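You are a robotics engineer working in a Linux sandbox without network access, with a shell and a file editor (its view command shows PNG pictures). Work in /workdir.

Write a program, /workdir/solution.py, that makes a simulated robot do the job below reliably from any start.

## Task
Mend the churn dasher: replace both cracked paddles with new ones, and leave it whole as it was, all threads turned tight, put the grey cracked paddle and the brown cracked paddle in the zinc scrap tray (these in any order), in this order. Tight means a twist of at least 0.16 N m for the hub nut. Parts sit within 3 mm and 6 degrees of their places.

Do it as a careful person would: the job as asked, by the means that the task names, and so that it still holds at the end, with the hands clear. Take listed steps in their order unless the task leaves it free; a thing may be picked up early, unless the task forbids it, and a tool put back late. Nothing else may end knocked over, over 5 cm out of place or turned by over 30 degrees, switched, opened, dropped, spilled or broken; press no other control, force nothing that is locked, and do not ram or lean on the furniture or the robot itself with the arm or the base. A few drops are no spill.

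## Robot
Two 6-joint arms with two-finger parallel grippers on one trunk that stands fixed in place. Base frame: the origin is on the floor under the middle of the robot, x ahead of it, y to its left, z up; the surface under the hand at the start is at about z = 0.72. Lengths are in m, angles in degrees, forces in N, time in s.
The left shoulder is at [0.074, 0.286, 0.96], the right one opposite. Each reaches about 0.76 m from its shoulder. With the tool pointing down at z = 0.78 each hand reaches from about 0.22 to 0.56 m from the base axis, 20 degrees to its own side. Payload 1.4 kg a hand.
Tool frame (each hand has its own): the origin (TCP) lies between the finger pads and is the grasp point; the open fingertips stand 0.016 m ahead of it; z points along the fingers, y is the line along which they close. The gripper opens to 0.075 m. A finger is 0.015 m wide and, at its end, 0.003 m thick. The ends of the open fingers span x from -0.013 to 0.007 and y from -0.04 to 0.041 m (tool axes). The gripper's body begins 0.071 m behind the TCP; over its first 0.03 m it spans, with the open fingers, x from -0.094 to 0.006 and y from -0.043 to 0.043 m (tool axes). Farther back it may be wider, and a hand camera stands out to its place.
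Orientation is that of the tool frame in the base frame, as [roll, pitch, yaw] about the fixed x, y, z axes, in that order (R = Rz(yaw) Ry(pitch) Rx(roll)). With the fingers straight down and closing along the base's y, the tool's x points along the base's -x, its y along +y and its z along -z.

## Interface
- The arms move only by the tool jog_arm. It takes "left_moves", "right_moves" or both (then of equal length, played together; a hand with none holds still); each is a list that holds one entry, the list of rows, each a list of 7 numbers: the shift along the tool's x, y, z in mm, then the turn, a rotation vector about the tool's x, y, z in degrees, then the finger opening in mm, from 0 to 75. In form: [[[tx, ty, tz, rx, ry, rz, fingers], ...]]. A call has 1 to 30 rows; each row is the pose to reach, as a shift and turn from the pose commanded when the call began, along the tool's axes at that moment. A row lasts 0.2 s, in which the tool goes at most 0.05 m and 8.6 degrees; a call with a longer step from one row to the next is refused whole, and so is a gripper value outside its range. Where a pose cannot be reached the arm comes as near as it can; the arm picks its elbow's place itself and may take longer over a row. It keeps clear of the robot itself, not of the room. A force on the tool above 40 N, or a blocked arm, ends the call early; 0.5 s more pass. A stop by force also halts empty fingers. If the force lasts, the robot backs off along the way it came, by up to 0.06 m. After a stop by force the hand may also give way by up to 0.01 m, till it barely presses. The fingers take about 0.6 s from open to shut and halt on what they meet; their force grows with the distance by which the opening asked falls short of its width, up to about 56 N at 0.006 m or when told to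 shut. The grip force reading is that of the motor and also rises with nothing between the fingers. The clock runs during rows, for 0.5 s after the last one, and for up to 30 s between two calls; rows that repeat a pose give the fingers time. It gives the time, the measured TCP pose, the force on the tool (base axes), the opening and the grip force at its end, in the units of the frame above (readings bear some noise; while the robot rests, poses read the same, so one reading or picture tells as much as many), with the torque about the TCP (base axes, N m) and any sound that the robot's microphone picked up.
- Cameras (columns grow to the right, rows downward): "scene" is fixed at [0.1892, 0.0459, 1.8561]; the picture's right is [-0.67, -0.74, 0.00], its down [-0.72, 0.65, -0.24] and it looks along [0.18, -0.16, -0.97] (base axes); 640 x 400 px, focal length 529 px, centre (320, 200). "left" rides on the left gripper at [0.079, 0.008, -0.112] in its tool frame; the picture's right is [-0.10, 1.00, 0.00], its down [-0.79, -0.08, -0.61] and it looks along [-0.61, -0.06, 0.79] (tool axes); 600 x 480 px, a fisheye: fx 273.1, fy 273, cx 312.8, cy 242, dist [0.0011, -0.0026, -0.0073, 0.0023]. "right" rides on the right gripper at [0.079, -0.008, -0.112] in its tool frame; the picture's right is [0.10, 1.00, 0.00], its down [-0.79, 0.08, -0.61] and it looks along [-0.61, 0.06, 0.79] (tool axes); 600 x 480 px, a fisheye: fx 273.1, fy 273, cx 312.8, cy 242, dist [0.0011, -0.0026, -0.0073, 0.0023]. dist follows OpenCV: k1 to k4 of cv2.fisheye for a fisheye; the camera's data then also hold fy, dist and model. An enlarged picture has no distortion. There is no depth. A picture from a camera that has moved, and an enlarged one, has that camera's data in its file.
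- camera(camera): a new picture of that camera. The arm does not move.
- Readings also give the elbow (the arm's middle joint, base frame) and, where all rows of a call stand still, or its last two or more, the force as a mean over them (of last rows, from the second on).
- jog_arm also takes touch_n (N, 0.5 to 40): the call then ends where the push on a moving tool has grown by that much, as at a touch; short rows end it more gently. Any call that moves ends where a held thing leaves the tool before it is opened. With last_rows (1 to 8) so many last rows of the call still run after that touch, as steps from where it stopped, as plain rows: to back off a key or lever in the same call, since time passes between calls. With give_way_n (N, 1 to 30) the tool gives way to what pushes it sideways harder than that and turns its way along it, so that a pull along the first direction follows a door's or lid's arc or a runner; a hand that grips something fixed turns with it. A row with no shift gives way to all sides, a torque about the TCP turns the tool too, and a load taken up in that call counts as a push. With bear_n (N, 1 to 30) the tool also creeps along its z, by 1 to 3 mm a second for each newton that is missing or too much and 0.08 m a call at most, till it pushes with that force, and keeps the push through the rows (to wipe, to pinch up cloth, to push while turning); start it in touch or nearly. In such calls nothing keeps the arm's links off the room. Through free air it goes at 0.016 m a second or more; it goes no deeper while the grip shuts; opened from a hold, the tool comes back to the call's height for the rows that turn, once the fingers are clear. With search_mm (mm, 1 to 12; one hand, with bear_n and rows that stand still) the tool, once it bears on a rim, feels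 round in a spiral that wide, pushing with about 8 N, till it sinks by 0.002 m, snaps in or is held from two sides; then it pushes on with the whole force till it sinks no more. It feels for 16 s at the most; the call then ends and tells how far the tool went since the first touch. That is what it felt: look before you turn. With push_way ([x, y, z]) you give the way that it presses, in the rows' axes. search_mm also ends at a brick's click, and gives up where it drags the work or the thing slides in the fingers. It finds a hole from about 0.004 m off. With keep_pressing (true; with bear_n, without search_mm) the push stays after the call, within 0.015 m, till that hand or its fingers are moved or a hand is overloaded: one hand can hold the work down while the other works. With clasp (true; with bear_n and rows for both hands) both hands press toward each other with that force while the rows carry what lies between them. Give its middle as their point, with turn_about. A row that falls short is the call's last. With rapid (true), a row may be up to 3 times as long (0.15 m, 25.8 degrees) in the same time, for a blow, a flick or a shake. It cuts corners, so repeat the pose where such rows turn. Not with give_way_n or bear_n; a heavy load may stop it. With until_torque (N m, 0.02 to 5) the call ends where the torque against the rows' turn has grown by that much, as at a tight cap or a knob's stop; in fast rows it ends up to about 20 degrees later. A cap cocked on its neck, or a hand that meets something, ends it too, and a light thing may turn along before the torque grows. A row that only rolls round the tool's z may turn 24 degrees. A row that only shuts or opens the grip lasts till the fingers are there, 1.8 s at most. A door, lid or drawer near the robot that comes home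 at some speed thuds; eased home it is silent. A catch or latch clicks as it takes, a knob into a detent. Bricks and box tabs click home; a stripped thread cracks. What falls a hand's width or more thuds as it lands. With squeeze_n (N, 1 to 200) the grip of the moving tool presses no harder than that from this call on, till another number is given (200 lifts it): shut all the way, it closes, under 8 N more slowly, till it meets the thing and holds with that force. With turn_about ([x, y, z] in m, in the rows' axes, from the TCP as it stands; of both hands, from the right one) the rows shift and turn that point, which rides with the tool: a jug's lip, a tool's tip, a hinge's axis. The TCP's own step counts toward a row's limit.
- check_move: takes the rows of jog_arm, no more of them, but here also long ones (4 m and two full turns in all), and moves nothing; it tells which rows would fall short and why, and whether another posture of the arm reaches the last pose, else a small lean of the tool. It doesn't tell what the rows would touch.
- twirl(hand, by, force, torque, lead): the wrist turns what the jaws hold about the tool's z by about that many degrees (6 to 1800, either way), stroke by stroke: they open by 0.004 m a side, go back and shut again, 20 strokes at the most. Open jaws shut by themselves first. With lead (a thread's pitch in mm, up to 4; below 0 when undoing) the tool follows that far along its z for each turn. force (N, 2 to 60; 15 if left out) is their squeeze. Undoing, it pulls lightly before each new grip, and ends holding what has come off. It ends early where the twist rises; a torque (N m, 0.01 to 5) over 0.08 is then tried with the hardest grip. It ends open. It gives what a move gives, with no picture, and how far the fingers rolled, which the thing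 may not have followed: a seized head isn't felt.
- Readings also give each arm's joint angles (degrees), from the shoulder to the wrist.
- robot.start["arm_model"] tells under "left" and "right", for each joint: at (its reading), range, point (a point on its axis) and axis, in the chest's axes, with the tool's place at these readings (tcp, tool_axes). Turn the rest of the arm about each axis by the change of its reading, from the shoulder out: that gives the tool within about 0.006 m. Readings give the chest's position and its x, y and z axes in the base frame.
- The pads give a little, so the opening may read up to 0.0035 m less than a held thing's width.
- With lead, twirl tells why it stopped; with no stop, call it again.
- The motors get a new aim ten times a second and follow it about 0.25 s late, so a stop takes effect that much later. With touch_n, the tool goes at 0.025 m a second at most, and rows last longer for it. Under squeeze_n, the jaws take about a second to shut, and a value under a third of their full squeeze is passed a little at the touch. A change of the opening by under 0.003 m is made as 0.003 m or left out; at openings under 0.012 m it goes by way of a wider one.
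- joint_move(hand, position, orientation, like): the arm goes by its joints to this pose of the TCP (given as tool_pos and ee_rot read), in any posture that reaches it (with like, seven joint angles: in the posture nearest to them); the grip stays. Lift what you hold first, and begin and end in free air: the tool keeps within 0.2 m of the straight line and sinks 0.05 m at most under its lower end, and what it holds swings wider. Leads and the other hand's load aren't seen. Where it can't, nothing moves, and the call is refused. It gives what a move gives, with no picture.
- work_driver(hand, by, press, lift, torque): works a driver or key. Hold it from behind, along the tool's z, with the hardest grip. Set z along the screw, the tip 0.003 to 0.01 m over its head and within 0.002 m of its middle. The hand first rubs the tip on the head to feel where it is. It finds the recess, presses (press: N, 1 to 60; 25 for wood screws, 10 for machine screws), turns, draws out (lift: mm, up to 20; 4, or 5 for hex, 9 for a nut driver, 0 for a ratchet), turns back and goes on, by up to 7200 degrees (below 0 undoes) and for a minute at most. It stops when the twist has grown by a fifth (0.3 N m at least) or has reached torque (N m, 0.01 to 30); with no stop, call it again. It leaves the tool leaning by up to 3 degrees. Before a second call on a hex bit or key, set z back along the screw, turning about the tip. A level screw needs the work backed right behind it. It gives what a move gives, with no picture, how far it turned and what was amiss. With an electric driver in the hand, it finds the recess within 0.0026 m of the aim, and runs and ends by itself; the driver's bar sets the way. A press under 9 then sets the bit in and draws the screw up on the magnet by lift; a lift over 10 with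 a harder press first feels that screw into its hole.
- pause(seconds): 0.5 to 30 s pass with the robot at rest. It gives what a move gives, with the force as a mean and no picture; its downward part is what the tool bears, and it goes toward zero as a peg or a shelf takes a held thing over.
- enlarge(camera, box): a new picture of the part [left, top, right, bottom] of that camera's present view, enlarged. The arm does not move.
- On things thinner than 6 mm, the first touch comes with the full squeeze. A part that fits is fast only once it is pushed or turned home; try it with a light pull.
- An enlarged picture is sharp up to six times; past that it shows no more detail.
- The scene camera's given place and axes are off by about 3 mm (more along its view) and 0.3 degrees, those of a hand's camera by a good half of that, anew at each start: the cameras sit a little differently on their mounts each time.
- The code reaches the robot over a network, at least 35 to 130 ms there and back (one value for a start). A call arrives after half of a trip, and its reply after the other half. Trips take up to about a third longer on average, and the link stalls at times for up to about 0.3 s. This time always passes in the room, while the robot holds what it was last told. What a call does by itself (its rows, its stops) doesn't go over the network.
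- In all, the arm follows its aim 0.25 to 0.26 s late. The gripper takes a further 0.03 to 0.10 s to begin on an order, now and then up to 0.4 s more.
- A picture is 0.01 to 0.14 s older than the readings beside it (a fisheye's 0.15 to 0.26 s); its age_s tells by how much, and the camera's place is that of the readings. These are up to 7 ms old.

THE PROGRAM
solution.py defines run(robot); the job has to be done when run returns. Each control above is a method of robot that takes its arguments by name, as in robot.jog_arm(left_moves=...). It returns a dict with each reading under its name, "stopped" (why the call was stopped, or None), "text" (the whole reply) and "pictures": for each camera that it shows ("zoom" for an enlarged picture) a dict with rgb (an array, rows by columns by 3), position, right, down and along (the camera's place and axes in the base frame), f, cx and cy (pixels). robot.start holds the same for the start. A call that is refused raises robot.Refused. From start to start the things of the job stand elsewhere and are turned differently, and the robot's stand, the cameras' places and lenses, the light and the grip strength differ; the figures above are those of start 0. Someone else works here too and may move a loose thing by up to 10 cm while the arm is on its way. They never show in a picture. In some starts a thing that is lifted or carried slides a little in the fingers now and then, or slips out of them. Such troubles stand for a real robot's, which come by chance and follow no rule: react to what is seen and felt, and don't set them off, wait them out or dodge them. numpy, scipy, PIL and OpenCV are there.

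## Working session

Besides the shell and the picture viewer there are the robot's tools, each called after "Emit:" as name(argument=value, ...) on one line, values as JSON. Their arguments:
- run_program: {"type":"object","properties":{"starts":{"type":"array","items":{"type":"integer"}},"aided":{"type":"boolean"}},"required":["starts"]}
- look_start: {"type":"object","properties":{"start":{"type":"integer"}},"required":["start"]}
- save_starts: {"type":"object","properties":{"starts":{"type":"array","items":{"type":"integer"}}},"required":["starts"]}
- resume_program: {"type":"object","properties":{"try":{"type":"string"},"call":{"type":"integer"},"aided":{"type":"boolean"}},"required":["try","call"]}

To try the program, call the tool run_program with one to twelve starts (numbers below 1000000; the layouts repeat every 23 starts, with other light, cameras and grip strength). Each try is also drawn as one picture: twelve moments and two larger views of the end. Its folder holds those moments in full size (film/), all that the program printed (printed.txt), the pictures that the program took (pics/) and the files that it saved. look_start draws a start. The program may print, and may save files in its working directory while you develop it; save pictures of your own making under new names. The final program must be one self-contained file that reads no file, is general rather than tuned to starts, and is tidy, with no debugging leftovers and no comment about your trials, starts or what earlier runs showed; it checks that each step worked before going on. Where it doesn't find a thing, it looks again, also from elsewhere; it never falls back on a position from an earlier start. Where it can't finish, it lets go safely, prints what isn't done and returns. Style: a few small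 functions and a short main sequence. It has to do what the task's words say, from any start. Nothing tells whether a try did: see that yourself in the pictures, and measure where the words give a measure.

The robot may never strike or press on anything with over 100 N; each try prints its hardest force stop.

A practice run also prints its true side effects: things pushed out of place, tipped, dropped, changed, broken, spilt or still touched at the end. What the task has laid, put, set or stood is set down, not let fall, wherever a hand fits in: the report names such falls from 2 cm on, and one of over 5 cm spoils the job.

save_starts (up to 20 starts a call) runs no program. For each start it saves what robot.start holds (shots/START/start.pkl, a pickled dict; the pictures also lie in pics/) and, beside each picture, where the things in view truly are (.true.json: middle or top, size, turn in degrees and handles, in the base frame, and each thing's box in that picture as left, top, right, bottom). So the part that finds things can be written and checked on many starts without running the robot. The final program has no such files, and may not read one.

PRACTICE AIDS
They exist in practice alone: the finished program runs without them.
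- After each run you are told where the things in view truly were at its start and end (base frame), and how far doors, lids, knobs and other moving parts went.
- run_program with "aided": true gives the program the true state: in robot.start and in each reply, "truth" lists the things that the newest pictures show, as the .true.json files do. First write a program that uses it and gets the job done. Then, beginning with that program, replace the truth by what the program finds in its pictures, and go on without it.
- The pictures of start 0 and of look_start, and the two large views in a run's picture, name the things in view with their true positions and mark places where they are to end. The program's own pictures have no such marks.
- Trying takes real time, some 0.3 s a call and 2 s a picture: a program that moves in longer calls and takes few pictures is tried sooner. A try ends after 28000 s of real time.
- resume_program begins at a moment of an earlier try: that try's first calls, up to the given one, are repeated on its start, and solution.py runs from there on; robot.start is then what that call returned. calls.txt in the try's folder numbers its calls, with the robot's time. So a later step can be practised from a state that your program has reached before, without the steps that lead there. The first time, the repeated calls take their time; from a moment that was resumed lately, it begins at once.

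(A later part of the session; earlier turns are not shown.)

```bash
cd /workdir/dev; cat p4_job.py
```

```text
# ---------------------------------------------------------------- the bench

LIKELY, SURE = 0.33, 0.45  # scores of a fit


class Thing:
    """Something of a kind. Its place is relative to its base: another thing, a hand or None."""

    def __init__(self, name, kind, place=None, base=None):
        self.name, self.kind, self.place, self.base = name, kind, place, base
        self.anchor, self.grasp, self.lost = None, None, place is None

    @property
    def pose(self):
        return self.base.pose @ self.place if self.base else self.place

    def attach(self, base, pose):
        self.base, self.place, self.lost = base, inv(base.pose) @ pose if base else pose, False

    def balls(self, pose=np.eye(4), scale=1):
        """Points on its first box, as balls without a radius."""
        middle, half = self.kind.boxes[0]
        steps = np.linspace(-scale, scale, 5)
        points = np.array(list(product(steps, (-scale, scale), steps))) * half
        return np.c_[moved(pose @ middle, points), np.zeros(len(points))]


def heading(pose):
    return np.degrees(np.arctan2(pose[1, 0], pose[0, 0]))


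def level(kind, pose):
    """The nearest pose in which a thing of this kind rests on the table."""
    stance = kind.stances[np.argmax(kind.stances[:, 2, :3] @ pose[2, :3])]
    return shift(*pose[:2, 3], TABLE) @ turn("z", heading(pose @ inv(stance))) @ stance


def upright(pose, shifts, degrees):
    """The covariance of a pose that is unsure by this much along and about the base's axes."""
    return seen_from(inv(pose) @ shift(*pose[:3, 3]), spread(shifts, degrees))


def extent(shape, pose, reach):
    """Points that span a shape and the table around it."""
    around = grid((-reach, reach), (-reach, reach), 0) @ pose
    return moved(around, shape.marks[::5, 0]).reshape(-1, 3)


def clearance(poses, balls, obstacles, furniture=False):
    """How far these balls stay from the obstacles, and from the table and the robot's stand, for each pose."""
    points = moved(poses, balls[:, :3]).astype(np.float32)
    gaps = np.minimum(points[..., 2] - TABLE, points[..., 0] - 0.13) if furniture else np.ones_like(points[..., 0])
    for thing in obstacles:
        for pose, half in thing.kind.boxes:
            local = abs(moved(inv(thing.pose @ pose).astype(np.float32), points))
            outside = np.maximum(local[..., 0] - half[0], local[..., 1] - half[1])
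            gaps = np.minimum(gaps, np.maximum(outside, local[..., 2] - half[2]))
    return (gaps - balls[:, 3]).min(-1)


def arm_clearance(arm, hands, balls, obstacles):
    forearms = arm.shoulder @ forearm_pose(arm.inverse(hands) + arm.offsets)
    return np.minimum(clearance(hands, balls, obstacles, True), clearance(forearms, FOREARM_BALLS, obstacles))


class Bench:
    """What stands on the table, and how to see it and to move among it."""

    def __init__(self, robot):
        self.robot, state = robot, dict(robot.start)
        self.arms = [Arm(robot, side, state) for side in ("right", "left")]
        self.hub, self.rest = Thing("dasher", HUB), Thing("paddle rest", REST)
        self.tray, self.nut = Thing("scrap tray", TRAY), Thing("hub nut", NUT, NUT_SEAT, self.hub)
        self.fitted = [Thing("paddle", PADDLE, slot, self.hub) for slot in HUB_SLOTS]
        self.new = [Thing("new paddle", PADDLE, slot, self.rest) for slot in REST_SLOTS]
        self.things = [self.hub, self.tray, self.rest, self.nut, *self.fitted, *self.new]
        self.cracked, self.slots, self.setbacks = [], [], 0

    def parts(self, base):
        return [thing for thing in self.things if thing.base is base and not thing.lost]

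    def others(self, *skip):
        return [thing for thing in self.things if thing not in skip and thing.base not in skip
                and not thing.lost and not getattr(thing.base, "lost", False)]

    def shape(self, thing):
        return join(thing.kind.shape, *[put(part.place, part.kind.shape) for part in self.parts(thing)])

    def cover(self, thing):
        return [put(other.pose, blank(other.kind.shape)) for other in self.others(thing)]

    def balls(self, arm, opening):
        return np.concatenate([hand_balls(opening)] + [part.balls(part.place) for part in self.parts(arm)])

    def withdraw(self, arms):
        for arm in arms:
            if not alike(arm.pose, arm.home, 0.04, 20):
                self.swing(arm, arm.home)
            if arm.adrift:
                arm.go_home()

    def swing(self, arm, pose, opening=None):
        """Takes a hand to a pose on the lowest arc that keeps clear."""
        balls = self.balls(arm, max(opening or 0, 1000 * arm.reading("opening")))
        start, goal, parts = arm.joints, arm.inverse(pose), np.linspace(0, 1, 60)
        arch, across = 1 - (2 * parts - 1) ** 4, parts ** 2 * (3 - 2 * parts)
        tips, lifts = np.array(list(product(range(0, 45, 6), (0, 0.03, 0.06, 0.1)))).T
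        tipped = start + np.outer(across, goal - start) - np.outer(tips, arch)[..., None] * np.eye(6)[1]
        poses = shift(z=np.outer(lifts, arch)) @ arm.forward(tipped)
        paths, gaps = arm.inverse(poses), arm_clearance(arm, poses, balls, self.others(arm))
        unfit = (arm.margin(poses[:, 3:-3]).min(1) < 4) | (abs(paths - tipped).max((1, 2)) > 40)
        costs = ((1 - gaps / 0.035).clip(0) ** 3 + 20 * (1 - gaps / 0.009).clip(0)).sum(1) + tips / 40 + 5 * lifts + 1e6 * unfit
        if arm.sweep(paths[costs.argmin()], opening):
            raise Trouble(f"the {arm.side} arm met something")
        arm.learn(pose)

    def travel(self, arm, pose, opening=None):
        """Takes a hand to a pose, with the other arm out of the way."""
        if arm.margin(pose) < 0:
            raise Trouble(f"the {arm.side} arm cannot reach {pose[:3, 3].round(3)}")
        self.withdraw(other for other in self.arms if other is not arm or arm.adrift)
        self.swing(arm, pose, opening)

    def overlook(self, arm, point, side=0):
        """Brings a hand's camera over a point, turned by `side` from the arm's own direction."""
        side += 20 * np.sin(2.4 * self.setbacks)  # after a setback it looks from elsewhere
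        for back, lean in product((0, 0.05, 0.1, 0.2), (15, 25, 35, 50, 0)):
            pose = hand_pose(point, arm.bearing(point) + side, lean) @ shift(z=-back)
            if arm.margin(pose) > 7 and arm_clearance(arm, pose, self.balls(arm, 75), self.others(arm)) > 0.025:
                return self.travel(arm, pose, None if arm.holds else 75)
        raise Trouble(f"the {arm.side} hand cannot get a view of {point.round(3)}")

    def look(self, arm, thing, reach=0.02):
        """Finds a thing near where it is thought to be and gives the view; else the thing is lost."""
        shape, pose, middle = self.shape(thing), thing.pose, shift(*thing.pose[:3, 3])
        standing, doubt = thing in (self.hub, self.rest), [0] if arm.sights else [0, -4, 4, -8, 8]
        tilts = arm.pose @ turn("x", doubt)[:, None, None] @ turn("y", doubt)[:, None] @ inv(arm.pose)
        guesses = tilts @ middle @ turn("z", (0, -8, 8)) @ inv(middle) @ pose
        view = arm.view(extent(shape, pose, reach), self.cover(thing))
        prior = seen_from(inv(pose) @ arm.pose, spread(0.0015, 0.7) if arm.sights else spread(0.004, 3.5))
        prior += upright(pose, (reach / 2, reach / 2, 0.001), (0.5, 0.5, 5))
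        fit = view.locate(shape, guesses.reshape(-1, 4, 4), prior, reach)
        if fit.score < (SURE if standing else LIKELY):
            thing.lost = True
            raise Trouble(f"the {thing.name} is not where it was")
        seen = inv(view.pose) @ fit.pose
        if standing:
            if thing.anchor is None or len(arm.sights) > 2 and not alike(pose, fit.pose, 0.01, 5):
                thing.anchor = level(thing.kind, fit.pose)
            arm.calibrate(thing.anchor, seen, fit.covariance)
        view.pose = arm.pose @ arm.mount
        if thing.base is not self.hub:
            thing.attach(thing.base, view.pose @ seen)
        return view

    def gauge(self, arm, part, seat):
        """Measures how far a part stands above its seat on the hub."""
        shape, pose = part.kind.shape, self.hub.pose @ seat
        view = arm.view(np.r_[extent(shape, pose, 0), extent(shape, shift(z=0.02) @ pose, 0)], self.cover(part))
        prior = spread((0.0007, 0.0007, 0.015), 1)
        fit = best(view.fit(shape, start, pose, prior) for start in pose @ shift(z=np.arange(0, 0.02, 0.0027)))
        if fit.score < 0.25:
            part.lost = True
            raise Trouble(f"the {part.name} is not on the dasher")
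        height = (inv(pose) @ fit.pose)[2, 3]
        part.base, part.place = self.hub, shift(z=max(height, 0)) @ seat
        return height

    def inspect(self, arm, part):
        """Measures how a held part lies between the fingers."""
        view = arm.view(extent(part.kind.shape, part.pose, 0.005), [])
        prior = seen_from(inv(part.place), spread((0.003, 0.0015, 0.003), (1, 5, 1)))
        fit = view.locate(part.kind.shape, arm.pose @ turn("y", (0, -5, 5, -10, 10, -16, 16)) @ part.place, prior, 0.01)
        if fit.score > LIKELY:
            part.attach(arm, fit.pose)

    def from_above(self, points, cover):
        """An enlarged picture from the scene camera that shows these points."""
        lens = self.robot.start["pictures"]["scene"]
        rays = moved(inv(picture_pose(lens)), points)
        picture = enlarged(self.robot, "scene", rays[:, :2] / rays[:, 2:] * lens["f"] + (lens["cx"], lens["cy"]))
        return View(picture, picture_pose(picture), join(FINGER, *cover))

    def outlooks(self, thing):
        """Ever more ways to view the table, with the places in each where a lost thing may be."""
        last = (shift(0.45) if thing.place is None else thing.pose)[:2, 3].clip((0.28, -0.45), (0.56, 0.45))
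        spots = sorted(product((0.32, 0.52), (-0.4, -0.2, 0, 0.2, 0.4)), key=lambda spot: norm(spot - last))
        for k, ((x, y), side) in enumerate([(last, 0), (last, 50), (last, -50)] + [(spot, 0) for spot in spots]):
            if k == (1 if thing.kind.grasps else 0):
                self.withdraw(self.arms)
                yield self.from_above, np.arange(0.29, 0.75, 0.11), np.arange(-0.55, 0.6, 0.11)
            arm = self.arms[int(y > 0)]
            self.overlook(arm, np.array([x, y, TABLE + 0.2]), side)
            yield arm.view, *np.add.outer((x, y), np.linspace(-0.16, 0.16, 5))

    def find(self, thing):
        """Searches the table for a thing, and checks the likeliest places in enlarged pictures."""
        kind, shape = thing.kind, self.shape(thing)
        half = 180 / sum(kind.twins[:, 2, 2] > 0)
        yaws = np.arange(-half, half, 10) + (0 if thing.place is None else heading(thing.pose))

        def settle(view, places, reach, keep, *starts):
            view.wary = True
            starts = [*starts, *view.search(shape, places, reach, keep)]
            fits = [view.fit(shape, start, start, upright(start, (0.01, 0.01, 0.003), (1.5, 1.5, 8))) for start in starts]
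            gaps = [clearance(fit.pose, thing.balls(scale=0.7), self.others(thing)) for fit in fits]
            return sorted((fit for fit, gap in zip(fits, gaps) if gap > -0.004), key=lambda fit: -fit.score)

        for camera, xs, ys in self.outlooks(thing):
            places = shift(z=TABLE) @ grid(xs, ys, yaws, kind.stances)
            wide = camera(places[:, :3, 3], self.cover(thing))
            for guess in settle(wide, places, 0.55 * (xs[1] - xs[0]), 8)[:3]:
                close = camera(extent(shape, guess.pose, 0.02), self.cover(thing))
                turned = shift(z=TABLE) @ grid(*guess.pose[:2, 3], yaws, kind.stances)
                fits = settle(close, turned, 0.025, 4, guess.pose)
                if fits and fits[0].score > SURE:
                    thing.anchor = None
                    return thing.attach(None, level(kind, fits[0].pose))
        raise Trouble(f"the {thing.name} is nowhere to be seen")
```

```bash
cd /workdir/dev; head -c 29000 p5_do.py
```

```text
# ---------------------------------------------------------------- planning grasps

Leg = namedtuple("Leg", "arm grasp twin goals worth last")


def rise(bench, part, base):
    """How far a part has to be raised to come free of a base."""
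    return 0.11 if base is bench.hub and part.kind is PADDLE else 0.05


def ease(bench, arm, part, grasp, poses, lift):
    """How comfortably a hand can take or leave a part at these poses: 0 not at all, 1 fully."""
    hands = poses @ grasp.pose
    result = (arm.margin(hands) - 7) / 15
    for way in (lambda hand: shift(z=lift) @ hand, hover):
        some = result > 0
        result[some] = np.minimum(result[some], (arm.margin(way(hands[some])) - 5) / 10)
    balls, obstacles = hand_balls(grasp.opening), bench.others(part)
    for way, least in (hands, 0), (hover(hands), 0.009):
        some = result > 0
        result[some] = np.minimum(result[some], (arm_clearance(arm, way[some], balls, obstacles) - least) / 0.008)
    return result.clip(0, 1) * (1 - grasp.cost)


def free_spots(bench, part, aside):
    """Poses on the table with room around them, and how good each is."""
    spots = shift(z=TABLE) @ grid(np.arange(0.27, 0.6, 0.035), np.arange(-0.455, 0.46, 0.035),
                                  np.arange(0, 360, 30), part.kind.stances)
    room = clearance(spots, part.balls()[::2], bench.others(part))
    worth = ((room - 0.025) / 0.05).clip(0, 1)
    if aside:
        worth *= (0.3 + 2.5 * abs(spots[:, 1, 3])).clip(0, 1)
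    return spots[worth > 0], worth[worth > 0]


def plan(bench, part, base, goals, worth, aside=False):
    """The first leg of the best way to one of the goals; each further grasp quarters a way's value."""
    holds = list(product(bench.arms, part.kind.grasps))
    if part.base in bench.arms:
        firsts = [(part.base, part.grasp._replace(pose=inv(part.place)), np.eye(4), 1)]
    else:
        twins, lift = part.kind.twins, rise(bench, part, part.base)
        eases = [ease(bench, arm, part, grasp, part.pose @ twins, lift) for arm, grasp in holds]
        firsts = [(*hold, twins[each.argmax()], each.max()) for hold, each in zip(holds, eases) if each.any()]
    lift, leg, value = rise(bench, part, base), None, 0
    for depth in range(4):
        values = [first * (ease(bench, arm, part, grasp, goals, lift) * worth).max(initial=0)
                  for arm, grasp, _, first in firsts]
        if max(values, default=0) / 4 ** depth > value and (depth or not aside):
            leg, value = Leg(*firsts[np.argmax(values)][:3], goals, worth, depth == 0), max(values) / 4 ** depth
        if value > 0.1 / 4 ** depth:
            break
        onward = [(ease(bench, arm, part, grasp, goals, lift) * worth).max(initial=0) for arm, grasp in holds]
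        goals, worth = free_spots(bench, part, aside)
        lift = rise(bench, part, None)
        worth = worth * np.max([then * ease(bench, arm, part, grasp, goals, lift)
                                for (arm, grasp), then in zip(holds, onward) if then > 0] or [0], axis=0)
        goals, worth = goals[worth > 0], worth[worth > 0]
    if not leg:
        raise Trouble(f"no hand can move the {part.name} to its place")
    return leg


def choose(bench, part, leg, base):
    """The goal that suits the way the part is held best, a near one before a far one."""
    grasp = leg.grasp._replace(pose=inv(part.place))
    values = ease(bench, leg.arm, part, grasp, leg.goals, rise(bench, part, base)) * leg.worth
    distances, angles = apart(part.pose, leg.goals)
    if values.max() <= 0:
        raise Trouble(f"the {part.name} is held the wrong way")
    return leg.goals[np.argmax(values / (1 + distances + angles / 900))]


# ---------------------------------------------------------------- moving parts

def confirm(bench, arm, thing):
    """Looks at a thing and at what carries it; whichever is not there counts as lost."""
    if thing.base and thing.base is not bench.tray:
        confirm(bench, arm, thing.base)
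    bench.look(arm, thing, 0.005 if thing.base in (bench.hub, bench.rest) else 0.02)


def take(arm, part, pose, grasp):
    """Notes that a part is held: the fingers have centred it, but it may lie off within their plane."""
    slip = to_vector(inv(arm.pose) @ pose @ grasp.pose) * (1, 0, 1, 0, 1, 0)
    part.attach(arm, arm.pose @ to_pose(slip) @ inv(grasp.pose))
    part.grasp, arm.holds = grasp, arm.reading("opening")


def release(arm, part, base):
    part.attach(base, part.pose)
    arm.push(arm.pose)
    arm.fingers(part.grasp.opening)
    arm.back_off()


def pick(bench, part, leg):
    arm, grasp, base, before = leg.arm, leg.grasp, part.base, part.pose
    bench.travel(arm, hover(before @ leg.twin @ grasp.pose), grasp.opening)
    confirm(bench, arm, part)
    if not alike(before, part.pose, 0.012, 12):
        raise Trouble(f"the {part.name} has been moved")
    pose = part.pose @ leg.twin
    if not arm.descend(pose @ grasp.pose) or abs(arm.fingers(0) - grasp.width) > 0.005:
        arm.fingers(grasp.opening)
        arm.back_off()
        raise Trouble(f"the fingers missed the {part.name}")
    take(arm, part, pose, grasp)
    if arm.push(shift(z=rise(bench, part, base)) @ arm.pose):
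        release(arm, part, base)
        raise Trouble(f"the {part.name} does not come free")
    bench.inspect(arm, part)


def set_down(bench, part, leg, base):
    """Puts a held part on the table or into the tray."""
    arm, goal = leg.arm, choose(bench, part, leg, base)
    bench.travel(arm, shift(z=rise(bench, part, base)) @ goal @ inv(part.place))
    bench.inspect(arm, part)
    if base:
        place = inv(base.pose) @ goal
        confirm(bench, arm, base)
        goal = level(base.kind, base.pose) @ place
    arm.move(shift(z=0.03 if base else 0.012) @ goal @ inv(part.place), tries=1)
    arm.push(shift(z=-0.007) @ goal @ inv(part.place), 0.04)
    release(arm, part, base)
    confirm(bench, arm, part)


def set_aside(bench, part):
    set_down(bench, part, Leg(part.base, part.grasp, None, *free_spots(bench, part, False), False), None)


def enter(arm, part, mouth, depth):
    """Dabs a part onto a mouth, each time where that is likeliest to be, till it has sunk in."""
    hand, steps = mouth @ inv(part.place), np.linspace(-0.004, 0.004, 17)
    spots = np.array(list(product(steps, steps)))
    odds = np.exp(-(norm(spots, axis=1) / 0.0025) ** 2)
    for _ in range(16):
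        spot = spots[odds.argmax()]
        arm.move(shift(*spot, 0.005) @ hand, 0.03, 0.0012)
        arm.push(shift(*spot, -0.008) @ hand, 0.03)
        *spot, height = (part.pose - mouth)[:3, 3]
        if height < -0.004:
            arm.push(shift(*spot, -depth - 0.007) @ hand, 0.04)
            if (part.pose - mouth)[2, 3] < 0.003 - depth:
                return True
        odds *= 1 - 0.85 * np.exp(-(norm(spots - spot, axis=1) / 0.0012) ** 2)
    return False


def mate(bench, part, leg):
    """Lowers a held part into its slot or onto the stud; tells whether it has gone home."""
    arm, hub = leg.arm, bench.hub
    seat = inv(hub.pose) @ choose(bench, part, leg, hub)
    mouth, home = (0.0903, 0) if part.kind is PADDLE else (STUD_TOP - HUB_TOP, THREAD)
    bench.travel(arm, hub.pose @ shift(z=mouth + 0.02) @ seat @ inv(part.place))
    confirm(bench, arm, hub)
    bench.inspect(arm, part)
    if not enter(arm, part, hub.pose @ shift(z=mouth) @ seat, min(mouth - home, 0.013)):
        arm.push(shift(z=0.03) @ arm.pose)
        set_aside(bench, part)
        raise Trouble(f"the {part.name} does not go in")
    for extra in 0.005, 0.012, 0.02:
        height = (inv(hub.pose) @ part.pose)[2, 3] - seat[2, 3] - home
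        if height > 0.002:
            arm.push(shift(z=-height - extra) @ arm.pose, touch_n=10 + 600 * extra)
    release(arm, part, hub)
    part.place = shift(z=home) @ seat
    confirm(bench, arm, hub)
    return bench.gauge(arm, part, seat) < home + 0.002


def advance(bench, part, base, goals, worth=1, aside=False):
    """Moves a part one grasp nearer to its goals; tells whether it has arrived, or stands aside."""
    leg = plan(bench, part, base, goals, worth, aside)
    if part.base not in bench.arms:
        pick(bench, part, leg)
    if leg.last and base is bench.hub:
        return mate(bench, part, leg)
    set_down(bench, part, leg, base if leg.last else None)
    return leg.last or aside


# ---------------------------------------------------------------- the nut

def stroke_path(bench):
    """The arm, grasp and poses for a long anticlockwise stroke on the nut, and what it gains."""
    seat = bench.hub.pose @ NUT_SEAT
    for lean, half, arm in product(range(12, 45, 6), range(90, 40, -5), bench.arms):
        yaws = arm.bearing(seat[:3, 3]) - heading(seat) + np.linspace(-half, half, 21)
        hands = seat @ turn("z", yaws) @ nut_grasp(lean)
        if arm.margin(shift(z=[[0], [0.02]]) @ hands).min() > 16:
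            return arm, NUT.grasps[0]._replace(pose=nut_grasp(lean)), hands, half / 180 * NUT_PITCH
    raise Trouble("no hand can turn the nut")


def reach_nut(bench):
    """Brings open fingers around the nut in the middle of a stroke; gives the nut's height."""
    arm, _, hands, _ = stroke_path(bench)
    bench.travel(arm, hover(hands[10]), 60)
    confirm(bench, arm, bench.hub)
    height = bench.gauge(arm, bench.nut, NUT_SEAT)
    if not arm.descend(shift(z=height) @ stroke_path(bench)[2][10]):
        arm.back_off()
        raise Trouble("the fingers missed the nut")
    return height


def stroke(arm, hands, height, lift, pace=22, **options):
    """Turns the open hand back to the first pose, grips the nut there and turns it through the others."""
    back = hands[abs(arm.inverse(hands)[:, 5] - arm.joints[5]).argmin()::-1]
    arch = 0.006 * np.sin(np.linspace(0, np.pi, len(back)))
    stopped = arm.sweep(arm.inverse(shift(z=height + arch) @ back), 60, (8, 8, 8, 8, 8, 22))
    if not stopped:
        if apart(arm.pose, shift(z=height) @ hands[0])[0] > 0.004:
            arm.move(shift(z=height) @ hands[0], tries=1)
        start, heights = arm.pose[2, 3], height + lift * np.linspace(0, 2, len(hands)).clip(0, 1)
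        stopped = arm.sweep(arm.inverse(shift(z=heights) @ hands), 27, (8, 8, 8, 8, 8, pace), **options)
    if abs(arm.reading("opening") - 0.0305) > 0.002:
        arm.fingers(75)
        arm.back_off()
        raise Trouble("the fingers lost the nut")
    return arm.pose[2, 3] - start, stopped


def unscrew(bench):
    """Undoes the nut and lifts it off the stud."""
    height = reach_nut(bench)
    arm, grasp, hands, gain = stroke_path(bench)
    for _ in range(int(1.6 * THREAD / gain)):
        risen, _ = stroke(arm, hands, height, 0.011 if height + 1.5 * gain > THREAD else gain)
        if risen > 0.0055:
            arm.fingers(0)
            take(arm, bench.nut, arm.pose @ inv(grasp.pose), grasp)
            arm.push(shift(z=0.035) @ hands[-1])
            return bench.inspect(arm, bench.nut)
        height = min(THREAD, height + gain)
    raise Trouble("the nut does not come off")


def tighten(bench):
    """Runs the nut down and tightens it, reading the twist against that of the free-running nut."""
    height, twists = reach_nut(bench), []
    arm, _, hands, gain = stroke_path(bench)
    for _ in range(int(1.8 * THREAD / gain)):
        if stroke(arm, hands[::-1], max(height, 0), -0.003, 22 if height > 0.0005 else 12, until_torque=0.25)[1]:
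            break
        height -= 0.85 * gain
        twists.append(arm.reading("ft_torque")[2])
    arm.fingers(60)
    arm.back_off()
    if reach_nut(bench) > 0.0012:
        return False
    arm.fingers(0)
    pose, axis, wanted = arm.pose, shift(*bench.hub.pose[:2, 3]), np.median(twists or [0.15]) + 0.32
    for angle in range(5, 60, 3):
        if arm.reading("ft_torque")[2] < wanted:
            arm.push(axis @ turn("z", -angle) @ inv(axis) @ pose)
    tight = arm.reading("ft_torque")[2] >= wanted
    arm.fingers(60)
    arm.back_off()
    return tight


# ---------------------------------------------------------------- the steps

def study(bench, thing):
    """Looks at the dasher or the rest from several sides, which calibrates the arm beside it."""
    arm, views = bench.arms[int(thing.pose[1, 3] > 0)], []
    top = moved(thing.pose, bench.shape(thing).marks[:, 0])[:, 2].max()
    for side in 0, -50, 50:
        bench.overlook(arm, np.r_[thing.pose[:2, 3], top + 0.05], side)
        views.append((bench.look(arm, thing, 0.03), thing.pose))
    return views


def top_colour(view, pose):
    """The colour of a paddle's top edge, on a log scale."""
    points = shift(np.linspace(-0.012, 0.028, 21), 0, 0.045)[:, :3, 3]
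    x, y = view.pixels(moved(inv(view.pose) @ pose, points)).round().astype(int).clip(0, view.size - 1).T
    return np.median(view.image[y, x], axis=0)


def pick_out_cracked(bench):
    """The grey paddle is the bluest of the four, the brown one the darkest and reddest."""
    red, green, blue = np.mean([[top_colour(view, hub @ paddle.place) for paddle in bench.fitted]
                                for view, hub in study(bench, bench.hub)], axis=0).T
    grey = np.argmax(blue - red)
    brown = next(k for k in np.argsort(green + 5 * (green - red)) if k != grey)
    bench.cracked, bench.slots = [bench.fitted[grey], bench.fitted[brown]], HUB_SLOTS[[grey, brown]]
    bench.fitted[grey].name, bench.fitted[brown].name = "grey paddle", "brown paddle"
    return True


def check_new(bench):
    return study(bench, bench.rest)


def nut_goals(bench):
    return bench.hub.pose @ NUT_SEAT @ NUT.twins


def tray_goals(bench, paddle):
    """Poses for a paddle flat in the tray: best so that both lie on its floor, at worst on the other paddle."""
    places = TRAY_FLOOR @ grid(np.linspace(-0.048, 0.048, 17), np.linspace(-0.016, 0.016, 5),
                               np.arange(0, 360, 15), PADDLE.stances[1:])
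    goals, there = bench.tray.pose @ places, [part for part in bench.parts(bench.tray) if part is not paddle]
    outline = moved(places, paddle.balls()[:, :3])[..., :2]
    worth = ((((0.093, 0.068) - abs(outline).max(1)).min(1) - 0.004) / 0.008).clip(0, 1)
    if there:
        onto = clearance(goals, paddle.balls(), there) < 0.005
        squarely = apart(goals, there[0].pose)[0] < 0.02
        goals, worth = shift(z=0.013 * onto) @ goals, worth * np.where(onto, 0.04 * squarely, 1)
    else:
        past_middle = np.ptp(outline[..., 0], 1) / 2 - abs(places[:, 0, 3])
        worth *= (0.5 - past_middle / 0.016).clip(0.15, 1)
    return goals[worth > 0], worth[worth > 0]


def take_off_nut(bench):
    if bench.nut.base is bench.hub:
        unscrew(bench)
    return not bench.nut.base or advance(bench, bench.nut, bench.hub, nut_goals(bench), aside=True)


def take_out(bench, k):
    paddle = bench.cracked[k]
    return not paddle.base or advance(bench, paddle, bench.tray, *tray_goals(bench, paddle), aside=True)


def fit_new(bench, k):
    return advance(bench, bench.new[k], bench.hub, bench.hub.pose @ bench.slots[k:k + 1])


def screw_on_nut(bench):
    on_stud = bench.nut.base is bench.hub and bench.nut.place[2, 3] < HUB_TOP + THREAD + 0.002
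    return (on_stud or advance(bench, bench.nut, bench.hub, nut_goals(bench))) and tighten(bench)


def lies_in_tray(bench, paddle):
    place = inv(bench.tray.pose) @ paddle.pose
    return paddle.base not in bench.arms and (abs(place[:3, 3]) < (0.07, 0.045, 0.032)).all()


def scrap(bench, k):
    paddle = bench.cracked[k]
    if not lies_in_tray(bench, paddle):
        advance(bench, paddle, bench.tray, *tray_goals(bench, paddle))
    return lies_in_tray(bench, paddle)


def persist(bench, step, *args):
    """Repeats a step until it reports that it is done, finding again whatever gets lost."""
    reason = "its check keeps failing"
    for _ in range(12):
        try:
            for thing in bench.things:
                if thing.base in bench.arms and not thing.base.holds:
                    thing.attach(None, thing.pose)
                    thing.lost = True
                if thing.lost:
                    bench.find(thing)
            if step(bench, *args):
                return
        except (Trouble, bench.robot.Refused) as trouble:
            reason, bench.setbacks = trouble, bench.setbacks + 1
    raise Trouble(reason)


def clear_away(bench):
    """Sets down whatever is still held and takes the hands out of the way."""
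    for part in [part for arm in bench.arms if arm.holds for part in bench.parts(arm)]:
        set_aside(bench, part)
    bench.withdraw(bench.arms)


STEPS = [
    ("find the new paddles", check_new),
    ("find the cracked paddles", pick_out_cracked),
    ("take off the hub nut", take_off_nut),
    ("take out the grey paddle", take_out, 0),
    ("take out the brown paddle", take_out, 1),
    ("fit the first new paddle", fit_new, 0),
    ("fit the second new paddle", fit_new, 1),
    ("tighten the hub nut", screw_on_nut),
    ("put the brown paddle in the tray", scrap, 1),
    ("put the grey paddle in the tray", scrap, 0),
]


def run(robot):
    bench, steps = Bench(robot), list(STEPS)
    try:
        for arm in bench.arms:
            arm.go_home()
        while steps:
            persist(bench, *steps[0][1:])
            steps.pop(0)
        print("The dasher is mended and the cracked paddles lie in the tray.")
    except (Trouble, robot.Refused) as trouble:
        print(f"Stopped, as {trouble}. Not done:", "; ".join(step[0] for step in steps))
    try:
        clear_away(bench)
    except (Trouble, robot.Refused) as trouble:
        print(f"The hands may not be clear, as {trouble}.")
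```

```bash
cd /workdir/dev; for f in t42.py t46.py mock.py rec.py rp.py sub.py rpall.sh lg.sh; do echo "=== $f"; cat $f; done
```

```text
=== t42.py
src=open('t40.py').read().split("if __name__")[0];exec(src)
def colours(view,pose,points):
    x,y=view.pixels(moved(inv(view.pose)@pose,points.reshape(-1,3))).round().astype(int).clip(0,view.size-1).T
    return view.image[y,x].reshape(points.shape)
def crack(views,place):
    eyes=np.array([(inv(hub@place)@view.pose)[:3,3] for view,hub in views])
    k=np.argmax(abs(eyes[:,1])/norm(eyes,axis=1));view,hub=views[k]
    z=np.add.outer((-0.0125,0.0125,0.0375),np.linspace(-0.003,0.003,5)).reshape(-1,1)
    pts=shift(np.linspace(-0.0015,0.0205,45),0.0045*np.sign(eyes[k,1]),z)[...,:3,3]
    g=colours(view,hub@place,pts).mean(2)
    fl=np.minimum(np.median(g[:,:10],1),np.median(g[:,-10:],1))
    return np.median(fl-g[:,10:-10].min(1))
for run in sorted(os.path.basename(p) for p in glob.glob('/workdir/runs/01[345]_*')):
    vs=hubviews(run)
    if len(vs)<3: continue
    c=np.mean([[top_colour(v,P@s) for s in HUB_SLOTS] for v,P in vs],0);r,g,b=c.T
    np.set_printoptions(precision=3)
    print(run[:3],run[9:].ljust(3),np.array([crack(vs,s) for s in HUB_SLOTS]),(r-3*g+2*b).round(2))
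=== t46.py
exec(open('ld2.py').read())
import re
def hand_of(d):
    side='left' if False else None
    return None
MOUNT={}
for s in('left','right'):
    st=pickle.load(open('/workdir/shots/0/start.pkl','rb'));p=shift(*st[s+'_tool_pos']);p[:3,:3]=Rotation.from_euler('xyz',st[s+'_ee_rot'],degrees=True).as_matrix();MOUNT[s]=inv(p)@picture_pose(st['pictures'][s])
def hand(d,f):
    run=f.split('/')[-3];n=int(os.path.basename(f)[:3]);L=pickle.load(open('/workdir/runs/%s/rec.pkl'%run,'rb'));return d['pose']@inv(MOUNT[L[n][1]['camera']])
def wd(A,B): return np.r_[(B[:3,3]-A[:3,3])*1e3,np.degrees(Rotation.from_matrix(B[:3,:3]@A[:3,:3].T).as_rotvec())].round(1)
def new(v,sh,H,P,keep=10):
    place=inv(H)@P
    prior=seen_from(inv(place),spread((0.006,0.0015,0.006),(1,10,1)))
    seeds=(shift(z=np.arange(-0.018,0.007,0.003))[:,None]@H@turn('y',np.arange(-21,22,3))@place).reshape(-1,4,4)
    st=v.search(sh,seeds,0.01,keep)
    return best(v.fit(sh,s,P,prior) for s in [P]+st)
if __name__=='__main__':
    ims=[]
    for a in sys.argv[1:]:
        r,n=a.split('/');f=glob.glob('/workdir/runs/%s/ov/%s*.pkl'%(r,n[:3]))[0];d,v=load(f);H=hand(d,f);P=d['start']
        t=time.time();ft=new(v,d['sh'],H,P)
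        print(a,'old %.2f'%d['score'],wd(P,d['fit']),'%.0f'%terr(d,d['fit']),'new %.2f s%.0f'%(ft.score,ft.surprise),wd(P,ft.pose),'%.0f'%terr(d,ft.pose),'tilt %.0f'%np.degrees(np.arccos(ft.pose[2,2])),'%.1fs'%(time.time()-t))
        im=draw(v,[(d['sh'],ft.pose)]);cv2.putText(im,a,(5,30),0,1,(0,255,255),2);ims.append(im)
    tile(ims[:6],'../v/a.png')
=== mock.py
# kinematic dry run: truth in place of vision, to test planning on all layouts
for _f in ('p1_geo','p2_vis','p3_arm','p4_job','p5_do'):
    exec(compile(open('/workdir/dev/%s.py'%_f).read().replace('points[..., 0] - 0.13','points[..., 0] - (0.13 if __import__("sys")._getframe(2).f_code.co_name!="jog_arm" else -1)'),_f+'.py','exec'))
import pickle,json,glob,sys,time,types
np.set_printoptions(precision=3,suppress=True,linewidth=170)
def fmt(T):
    e=Rotation.from_matrix(T[:3,:3]).as_euler('xyz',degrees=True); return '[%.0f %.0f %.0f|%.0f %.0f %.0f]'%(*T[:3,3]*1e3,*e)
V='-v' in sys.argv
class Robot:
    class Refused(Exception): pass
    def __init__(s,st):
        s.start=pickle.load(open(f'/workdir/shots/{st}/start.pkl','rb'));s.s={k:v for k,v in s.start.items() if k!='pictures'};s.t=0;s.calls=0;s.pics=0;s.minclear=1;s.minmargin=99;s.turns=THREAD;s.h=0
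        T=[t for f in glob.glob(f'/workdir/shots/{st}/pics/*.true.json') for t in json.load(open(f))['things']];s.truth={}
        for t in T:
            n={'hub nut':'dasher'}.get(t['name'],t['name'])
            if n in('dasher','scrap tray','paddle rest'): s.truth[n]=shift(*t.get('centre',t.get('top'))[:2],TABLE)@turn('z',t['yaw']+(90 if n=='paddle rest' else 0))
        if 'paddle rest' not in s.truth:
            P={tuple(t['centre']):t['yaw'] for t in T if t['name']=='paddle' and t['centre'][1]>0};s.truth['paddle rest']=shift(*np.mean(list(P),0)[:2],TABLE)@turn('z',list(P.values())[0])
    def set(s,h,T):
        s.s[h+'_tool_pos']=T[:3,3].tolist();s.s[h+'_ee_rot']=Rotation.from_matrix(T[:3,:3]).as_euler('xyz',degrees=True).tolist()
    def joint_move(s,hand,position,orientation,like):
        s.s[hand+'_tool_pos']=position;s.s[hand+'_ee_rot']=orientation;s.t+=3;return dict(s.s,stopped=None)
    def pause(s,seconds): s.t+=.6;return dict(s.s,stopped=None)
    def jog_arm(s,rapid=False,until_torque=None,touch_n=None,**k):
        h='left' if 'left_moves' in k else 'right';rows=k[h+'_moves'][0];a=[a for a in B.arms if a.side==h][0];assert 0<len(rows)<=30
        C=a.given_shoulder@tool_pose(a.command);P=np.array([C]+[C@to_pose(np.array(r[:6])*np.repeat([1e-3,np.pi/180],3)) for r in rows]);d,g=apart(P[:-1],P[1:]);f=3 if rapid else 1
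        assert d.max()<=.05*f and g.max()<=8.6*f,(d,g)
        J=a.inverse(P);Ef=a.shoulder@turn('z',J[:,0])@shift(.02)@turn('y',J[:,1])@shift(z=UPPER_ARM)@turn('y',J[:,2])
        s.link=min(getattr(s,'link',1),clearance(Ef,np.array([(0,0,z,.04) for z in (.1,.15,.2,.2522)]),B.others(a)).min())
        if V:
            G=clearance(Ef,np.array([(0,0,z,.04) for z in (.1,.15,.2,.2522)]),B.others(a));k=G.argmin()
            if G[k]<.03: print('  LINK',(G*1e3).round(),fmt(Ef[k]@shift(z=.2522)),fmt(P[k]),J[k].round(),sys._getframe(6).f_code.co_name)
        s.minmargin=min(s.minmargin,a.margin(P).min())
        if rapid and sys._getframe(4).f_code.co_name=='swing':
            c=(lambda p,b,o:clearance(p,b,o,True))(P,B.balls(a,rows[-1][6] or 1000*s.s[h+'_opening']),B.others(a)).min()
            if V and c<.008:
                bl=B.balls(a,rows[-1][6] or 1000*s.s[h+'_opening']);G=(lambda p,b,o:clearance(p,b,o,True))(P,bl,B.others(a));k=G.argmin();ob=min(B.others(a),key=lambda o:(lambda p,b,o:clearance(p,b,o,True))(P[k],bl,[o]));kb=np.argmin([(lambda p,b,o:clearance(p,b,o,True))(P[k],b[None],[ob]) for b in bl])
                print('  CLOSE',(G*1e3).round(),ob.name,(bl[kb]*1e3).round(),fmt(P[k]),'from',J[0].round(),fmt(P[0]),'to',J[-1].round(),fmt(P[-1]))
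            if c<s.minclear: s.minclear=c;s.where=sys._getframe(6).f_code.co_name
        op=rows[-1][6];stop=None;E=a.given_shoulder@tool_pose(a.command*0+J[-1]-(J[-1]-J[-2]).clip(-.01,.01)*0-LEAD[0]);s.s[h+'_ft_torque']=[0,0,.5 if op==0 and s.h==0 else .1]
        if op==27:
            op=30.5;dy=(a.inverse(P[-1])-a.inverse(P[0]))[5]
            s.h-=dy/360*NUT_PITCH
            if s.h<THREAD: E=shift(z=P[0][2,3]-E[2,3])@E
            if s.h<0: s.h=0;stop='torque'
            s.h=min(s.h,THREAD)
        elif op==0:
            fr=sys._getframe(1);op=1000*s.s[h+'_opening']
            while fr and 'grasp' not in fr.f_locals: fr=fr.f_back
            if fr and not a.holds: op=1000*fr.f_locals['grasp'].width
            if fr and fr.f_code.co_name=='tighten': s.s[h+'_ft_torque']=[0,0,.5]
        s.s[h+'_opening']=op/1000;s.set(h,E);s.t+=.2*len(rows)+.62;s.calls+=1
        return dict(s.s,stopped=stop)
LEAD=[np.zeros(6)];_play=Arm.play
def follow(self,joints,opening=None,**o):
    return self.play(joints,opening,**o)
Arm.follow=follow;Arm.learn=lambda *a:None
def find(self,thing):
    if thing.name in R.truth: thing.attach(None,R.truth[thing.name])
    else: raise Exception('lost '+thing.name)
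def look(self,arm,thing,*a):
    R.pics+=1;R.t+=1;thing.anchor=1;return True
def inspect(*a): R.pics+=1
Bench.find,Bench.look,Bench.inspect=find,look,inspect
def gauge(bench,arm,part,seat):
    R.pics+=1;h=R.h if part.kind is NUT else 0;part.base,part.place=bench.hub,shift(z=h)@seat;return h
Bench.gauge=gauge
def pick_out_cracked(bench):
    study(bench,bench.hub);bench.cracked=sorted(sorted(bench.fitted,key=lambda p:p.pose[0,3])[:2],key=lambda p:p.pose[1,3]);bench.slots=np.array([p.place for p in bench.cracked])
    for p in bench.cracked: p.name='cracked'
    return True
STEPS[1]=('find',pick_out_cracked)
_init=Bench.__init__
def init(s,r):
    global B;_init(s,r);B=s
Bench.__init__=init
_adv,_choose,_T=advance,choose,Trouble.__init__
def choose(bench,part,leg,base):
    g=_choose(bench,part,leg,base);v=ease(bench,leg.arm,part,leg.grasp._replace(pose=inv(part.place)),g[None],rise(bench,part,base))[0]
    R.legs+='%s%s%d%s '%(part.name[:2],leg.arm.side[0].upper(),min(9,v*10),'^' if base is bench.tray and g[2,3]>.735 else '')
    if V: print('   ',part.name,leg.arm.side,'w',leg.grasp.width,'lean %.0f'%np.degrees(np.arcsin((g@inv(part.place))[2,0])),fmt(g),leg.last,'ease %.2f'%v,leg.arm.inverse(g@inv(part.place)).round(0),'in tray',fmt(inv(bench.tray.pose)@g) if base is bench.tray else '',fmt(bench.tray.pose) if base is bench.tray else '')
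    return g
def tinit(s,*a): _T(s,*a);R.legs+='!(%s) '%a
Trouble.__init__=tinit
_print=print
def print(*a,**k):
    if not str(a[0]).startswith('The dasher'): _print(*a,**k)
if __name__=='__main__':
  for st in [int(a) for a in sys.argv[1:] if a.isdigit()] or range(23):
    R=Robot(st);R.legs='';t0=time.time()
    try: run(R);ok=''
    except Trouble as e: ok='FAIL'
    print(st,ok,'t %.0f calls %d pics %d cpu %.1f clear %.0f(%s) link %.0f margin %.0f'%(R.t,R.calls,R.pics,time.time()-t0,R.minclear*1e3,R.where,R.link*1e3,R.minmargin),R.legs[:260],flush=True)
=== rec.py


import pickle as _pk, traceback as _tb
MAX_TROUBLES, MAX_TIME, STOP_AT = 8, 1300, None
class _Abort(Exception): pass
def _strip(r):
    r = dict(r)
    if r.get('pictures'): r['pictures'] = {n: dict(p, rgb=p['rgb'].shape) for n, p in r['pictures'].items()}
    return r
class _Rec:
    def __init__(s, robot):
        s._r, s.start, s.Refused, s.log, s.t, s.troubles = robot, robot.start, robot.Refused, [('start', {}, _strip(robot.start))], 0, 0
    def __getattr__(s, name):
        def call(**k):
            if s.t > MAX_TIME or s.troubles > MAX_TROUBLES or (STOP_AT and len(s.log) > STOP_AT): raise _Abort()
            try: r = getattr(s._r, name)(**k)
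            except s.Refused as e:
                s.log.append((name, k, str(e))); print('REFUSED', str(e)[:200]); s.troubles += 1; raise
            s.log.append((name, k, _strip(r))); s.t = r.get('time_s', s.t)
            return r
        return call
_run = run
def run(robot):
    rec = _Rec(robot)
    def note(self, *a):
        Exception.__init__(self, *a); rec.troubles += 1; print('!', len(rec.log), round(rec.t), *a)
    Trouble.__init__ = note
    try: _run(rec)
    except _Abort: print('aborted')
    except Exception: print(_tb.format_exc()[-600:])
    print('calls', len(rec.log), 't', rec.t)
    _pk.dump(rec.log, open('rec.pkl', 'wb'))
=== rp.py
# offline replay of a recorded try: python3 rp.py RUN [-dev] ; writes RUN/log.txt, RUN/ov/*.jpg
import sys,os,pickle,glob,time,copy
D='/workdir/runs/'+sys.argv[1].rstrip('/')
src=''.join(open('/workdir/dev/%s.py'%f).read() for f in('p1_geo','p2_vis','p3_arm','p4_job','p5_do')) if '-dev' in sys.argv else open(D+'/solution.py').read()
src=src.split('\nimport pickle as _pk')[0]
exec(compile(src,'sol','exec'))
np.set_printoptions(precision=2,suppress=True,linewidth=200)
LOG=pickle.load(open(D+'/rec.pkl','rb'));OUT=open(D+'/log.txt','w');os.makedirs(D+'/ov',exist_ok=True)
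def L(*a): print(*a,file=OUT,flush=True)
def fmt(T):
    e=Rotation.from_matrix(T[:3,:3]).as_euler('xyz',degrees=True); return '[%.1f %.1f %.1f|%.1f %.1f %.1f]'%(*T[:3,3]*1e3,*e)
def fv(T):
    v=to_vector(T); return '(%.1f %.1f %.1f|%.1f %.1f %.1f)'%(*v[:3]*1e3,*np.degrees(v[3:]))
def wd(A,B):
    return '(%.1f %.1f %.1f|%.1f %.1f %.1f)'%(*(B[:3,3]-A[:3,3])*1e3,*np.degrees(Rotation.from_matrix(B[:3,:3]@A[:3,:3].T).as_rotvec()))
PICS=dict(zip([i for i,l in enumerate(LOG) if l[0]=='enlarge' and not isinstance(l[2],str)],sorted(glob.glob(D+'/pics/*_zoom.png'))))
class End(Exception): pass
class Robot:
    class Refused(Exception): pass
    def __init__(s): s.i=0;s.start=s.load(0);s.truth=s.start.get('truth',[]);s.pic=None
    def load(s,i):
        r=copy.copy(LOG[i][2])
        if isinstance(r,str): raise s.Refused(r)
        if r.get('pictures'): r['pictures']={n:dict(p,rgb=cv2.imread(PICS[i] if i else D+'/pics/000_%s.png'%n)[:,:,::-1].copy()) for n,p in r['pictures'].items()}
        return r
    def __getattr__(s,name):
        def call(**k):
            if s.i+1>=len(LOG) or LOG[s.i+1][0]!=name: raise End('end at %d of %d (%s)'%(s.i,len(LOG),name))
            s.i+=1;r=s.load(s.i);s.truth=r.get('truth',s.truth)
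            if r.get('pictures'): s.pic=r['pictures'].get('zoom')
            return r
        return call
R=Robot()
def tru(thing,pose=None):
    P=thing.pose if pose is None else pose;c=(P@shift(z=.012 if thing.kind is NUT else .075 if thing.kind is HUB else .015 if thing.kind is TRAY else .0165 if thing.kind is REST else 0))[:3,3]
    key={id(NUT):'hub nut',id(HUB):'dasher hub',id(TRAY):'tray',id(REST):'rest',id(PADDLE):'paddle'}[id(thing.kind)]
    t=[t for t in R.truth if key in t['name'] and 'centre' in t and (key=='rest' or 'rest' not in t['name'])]
    if not t: return ''
    t=min(t,key=lambda t:norm(t['centre']-c));yaw=np.degrees(np.arctan2(P[1,0],P[0,0]))
    return 'TRUE-EST %s yaw %s/%.0f tilt %s/%.0f'%(((t['centre']-c)*1e3).round(0),t.get('yaw'),yaw,t.get('tilt'),np.degrees(np.arccos(P[2,2].clip(-1,1))))
def draw(view,items,z=1.3):
    im=cv2.resize((255*(view.rgb[:,:,::-1]/255.)**.6).astype(np.uint8),None,fx=z,fy=z,interpolation=cv2.INTER_CUBIC)
    for (s,T),col in zip(items,[(0,255,0),(0,255,255),(255,0,255),(255,255,0)]*5):
        for a in view.project(view.marks(s,T)[0],T)[1]: cv2.circle(im,tuple(np.round(((a+.5)*z-.5)*8).astype(int)),7,col,-1,cv2.LINE_AA,3)
    return im
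FITS=[];_fit=View.fit
def fit(self,shape,pose,exp,prior):
    f=_fit(self,shape,pose,exp,prior);FITS.append((R.i,self,self.pose.copy(),shape,pose,prior,f));return f
View.fit=fit
def flush(tag,thing=None):
    out=''
    for i in sorted({f[0] for f in FITS}):
        fs=[f for f in FITS if f[0]==i];_,v,vp,shape,start,prior,f=max(fs,key=lambda f:f[6].score-.004*f[6].surprise);keepp=v.pose;v.pose=vp
        im=draw(v,[(shape,f.pose)]);cv2.putText(im,'%d %s %.2f'%(i,tag,f.score),(5,22),0,.7,(0,255,255),2);cv2.imwrite(D+'/ov/%03d_%s.jpg'%(i,tag.replace(' ','_')),im)
        pickle.dump(dict(pic=PICS[i],f=v.focal,c=v.centre,pose=vp,cover=v.cover and tuple(v.cover),shape=tuple(shape),start=fs[0][4],prior=prior,fit=f.pose,score=f.score,truth=R.truth,kind=thing and thing.name),open(D+'/ov/%03d_%s.pkl'%(i,tag.replace(' ','_')),'wb'))
        v.pose=keepp;out+=' #%d %s n%d d%s'%(i,np.array(sorted({round(x[6].score,2) for x in fs})[::-1][:3]),len(v.marks(shape,f.pose)[0]),wd(fs[0][4],f.pose))
    FITS.clear();return out
def wrap(name):
    g=getattr(Bench,name)
    def w(self,*a,**k):
        thing=[x for x in a if isinstance(x,Thing)][0];r='raised';t0=time.time()
        try: r=g(self,*a,**k);return r
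        finally:
            dt=time.time()-t0
            L(' ',name.upper(),thing.name,flush(name+' '+thing.name,thing),'=> %.1f'%(r*1e3) if isinstance(r,float) else 'NONE' if name=='look' and r is None else 'raised' if r=='raised' else '',tru(thing) if thing.place is not None else '','cpu %.1f'%dt,
              'off %s mount %s'%(a[0].offsets.round(1),fv(inv(a[0].given_mount)@a[0].mount)) if name=='look' and (thing.kind is HUB or thing.kind is REST) else fmt(thing.pose) if name=='find' and thing.place is not None else '')
    setattr(Bench,name,w)
for n in('look','gauge','inspect','find'): wrap(n)
TGT=[None];_follow=Arm.follow
def follow(self,joints,*a,**k): TGT[0]=joints[-1];return _follow(self,joints,*a,**k)
Arm.follow=follow
JOG=[];_play=Arm.play
def play(self,aims,opening=None,**o):
    c0,r0=self.command,self.motors;who=[];f=sys._getframe(1)
    while f.f_code.co_name not in('persist','run','<module>'): who.append(f.f_code.co_name);f=f.f_back
    try: return _play(self,aims,opening,**o)
    finally:
        s=self.state;JOG.append(dict(i=R.i,side=self.side,cmd=np.r_[c0[None],aims],q0=r0,q1=self.motors,F=self.reading('force'),M=self.reading('ft_torque'),who=who,stop=s['stopped'],holds=self.holds,opt=o))
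        held=[t for t in B.things if t.base is self]
        L(R.i,'%.1f'%s['time_s'],self.side[0],'<'.join(w for w in who if w not in('w','play','push','follow','sweep','swing','advance'))[:34],len(aims),fmt(self.pose),'err',wd(self.forward(TGT[0]),self.pose),'q',self.motors[2:3].round(0),'F',self.reading('force').round(0),'Mz %.2f'%self.reading('ft_torque')[2],'op %.1f'%(1e3*self.reading('opening')),s['stopped'] or '',s.get('sound') or '',tru(held[0]) if held else tru(B.nut) if 'stroke' in who or 'tighten' in who else '')
Arm.play=play
_bi=Bench.__init__
def bi(s,r):
    global B;_bi(s,r);B=s
Bench.__init__=bi
def tinit(s,*a): Exception.__init__(s,*a);L('!!!',*a)
Trouble.__init__=tinit
_persist=persist
def persist(bench,step,*a):
    L('=====',step.__name__,*a,'at call',R.i);return _persist(bench,step,*a)
if __name__=='__main__':
    try: run(R)
    except End as e: L(e)
    pickle.dump(JOG,open(D+'/jog.pkl','wb'))
=== sub.py
def sub(f,pairs):
    s=open(f).read()
    for a,b in pairs:
        assert s.count(a)==1,(f,a,s.count(a))
        s=s.replace(a,b)
    open(f,'w').write(s)
=== rpall.sh
#!/bin/sh
cd /workdir/runs; ls -d $1_start* | sed 's/$/\//' | OMP_NUM_THREADS=1 xargs -P2 -I{} python3 /workdir/dev/rp.py {} $2 > /dev/null
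=== lg.sh
#!/bin/sh
# lg.sh RUN from to : log lines between call numbers
awk -v a=$2 -v b=$3 '{ if ($1 ~ /^[0-9]+$/) n=$1; if (n>=a && n<=b) print }' /workdir/runs/$1/log.txt | sed -e 's/ cpu [0-9.]*//' -e 's/ mount (.*//' -e 's/TRUE-EST/T-E/' -e 's/  */ /g' -e 's/stopped in row/STOP/' | cut -c1-${4:-215}
```

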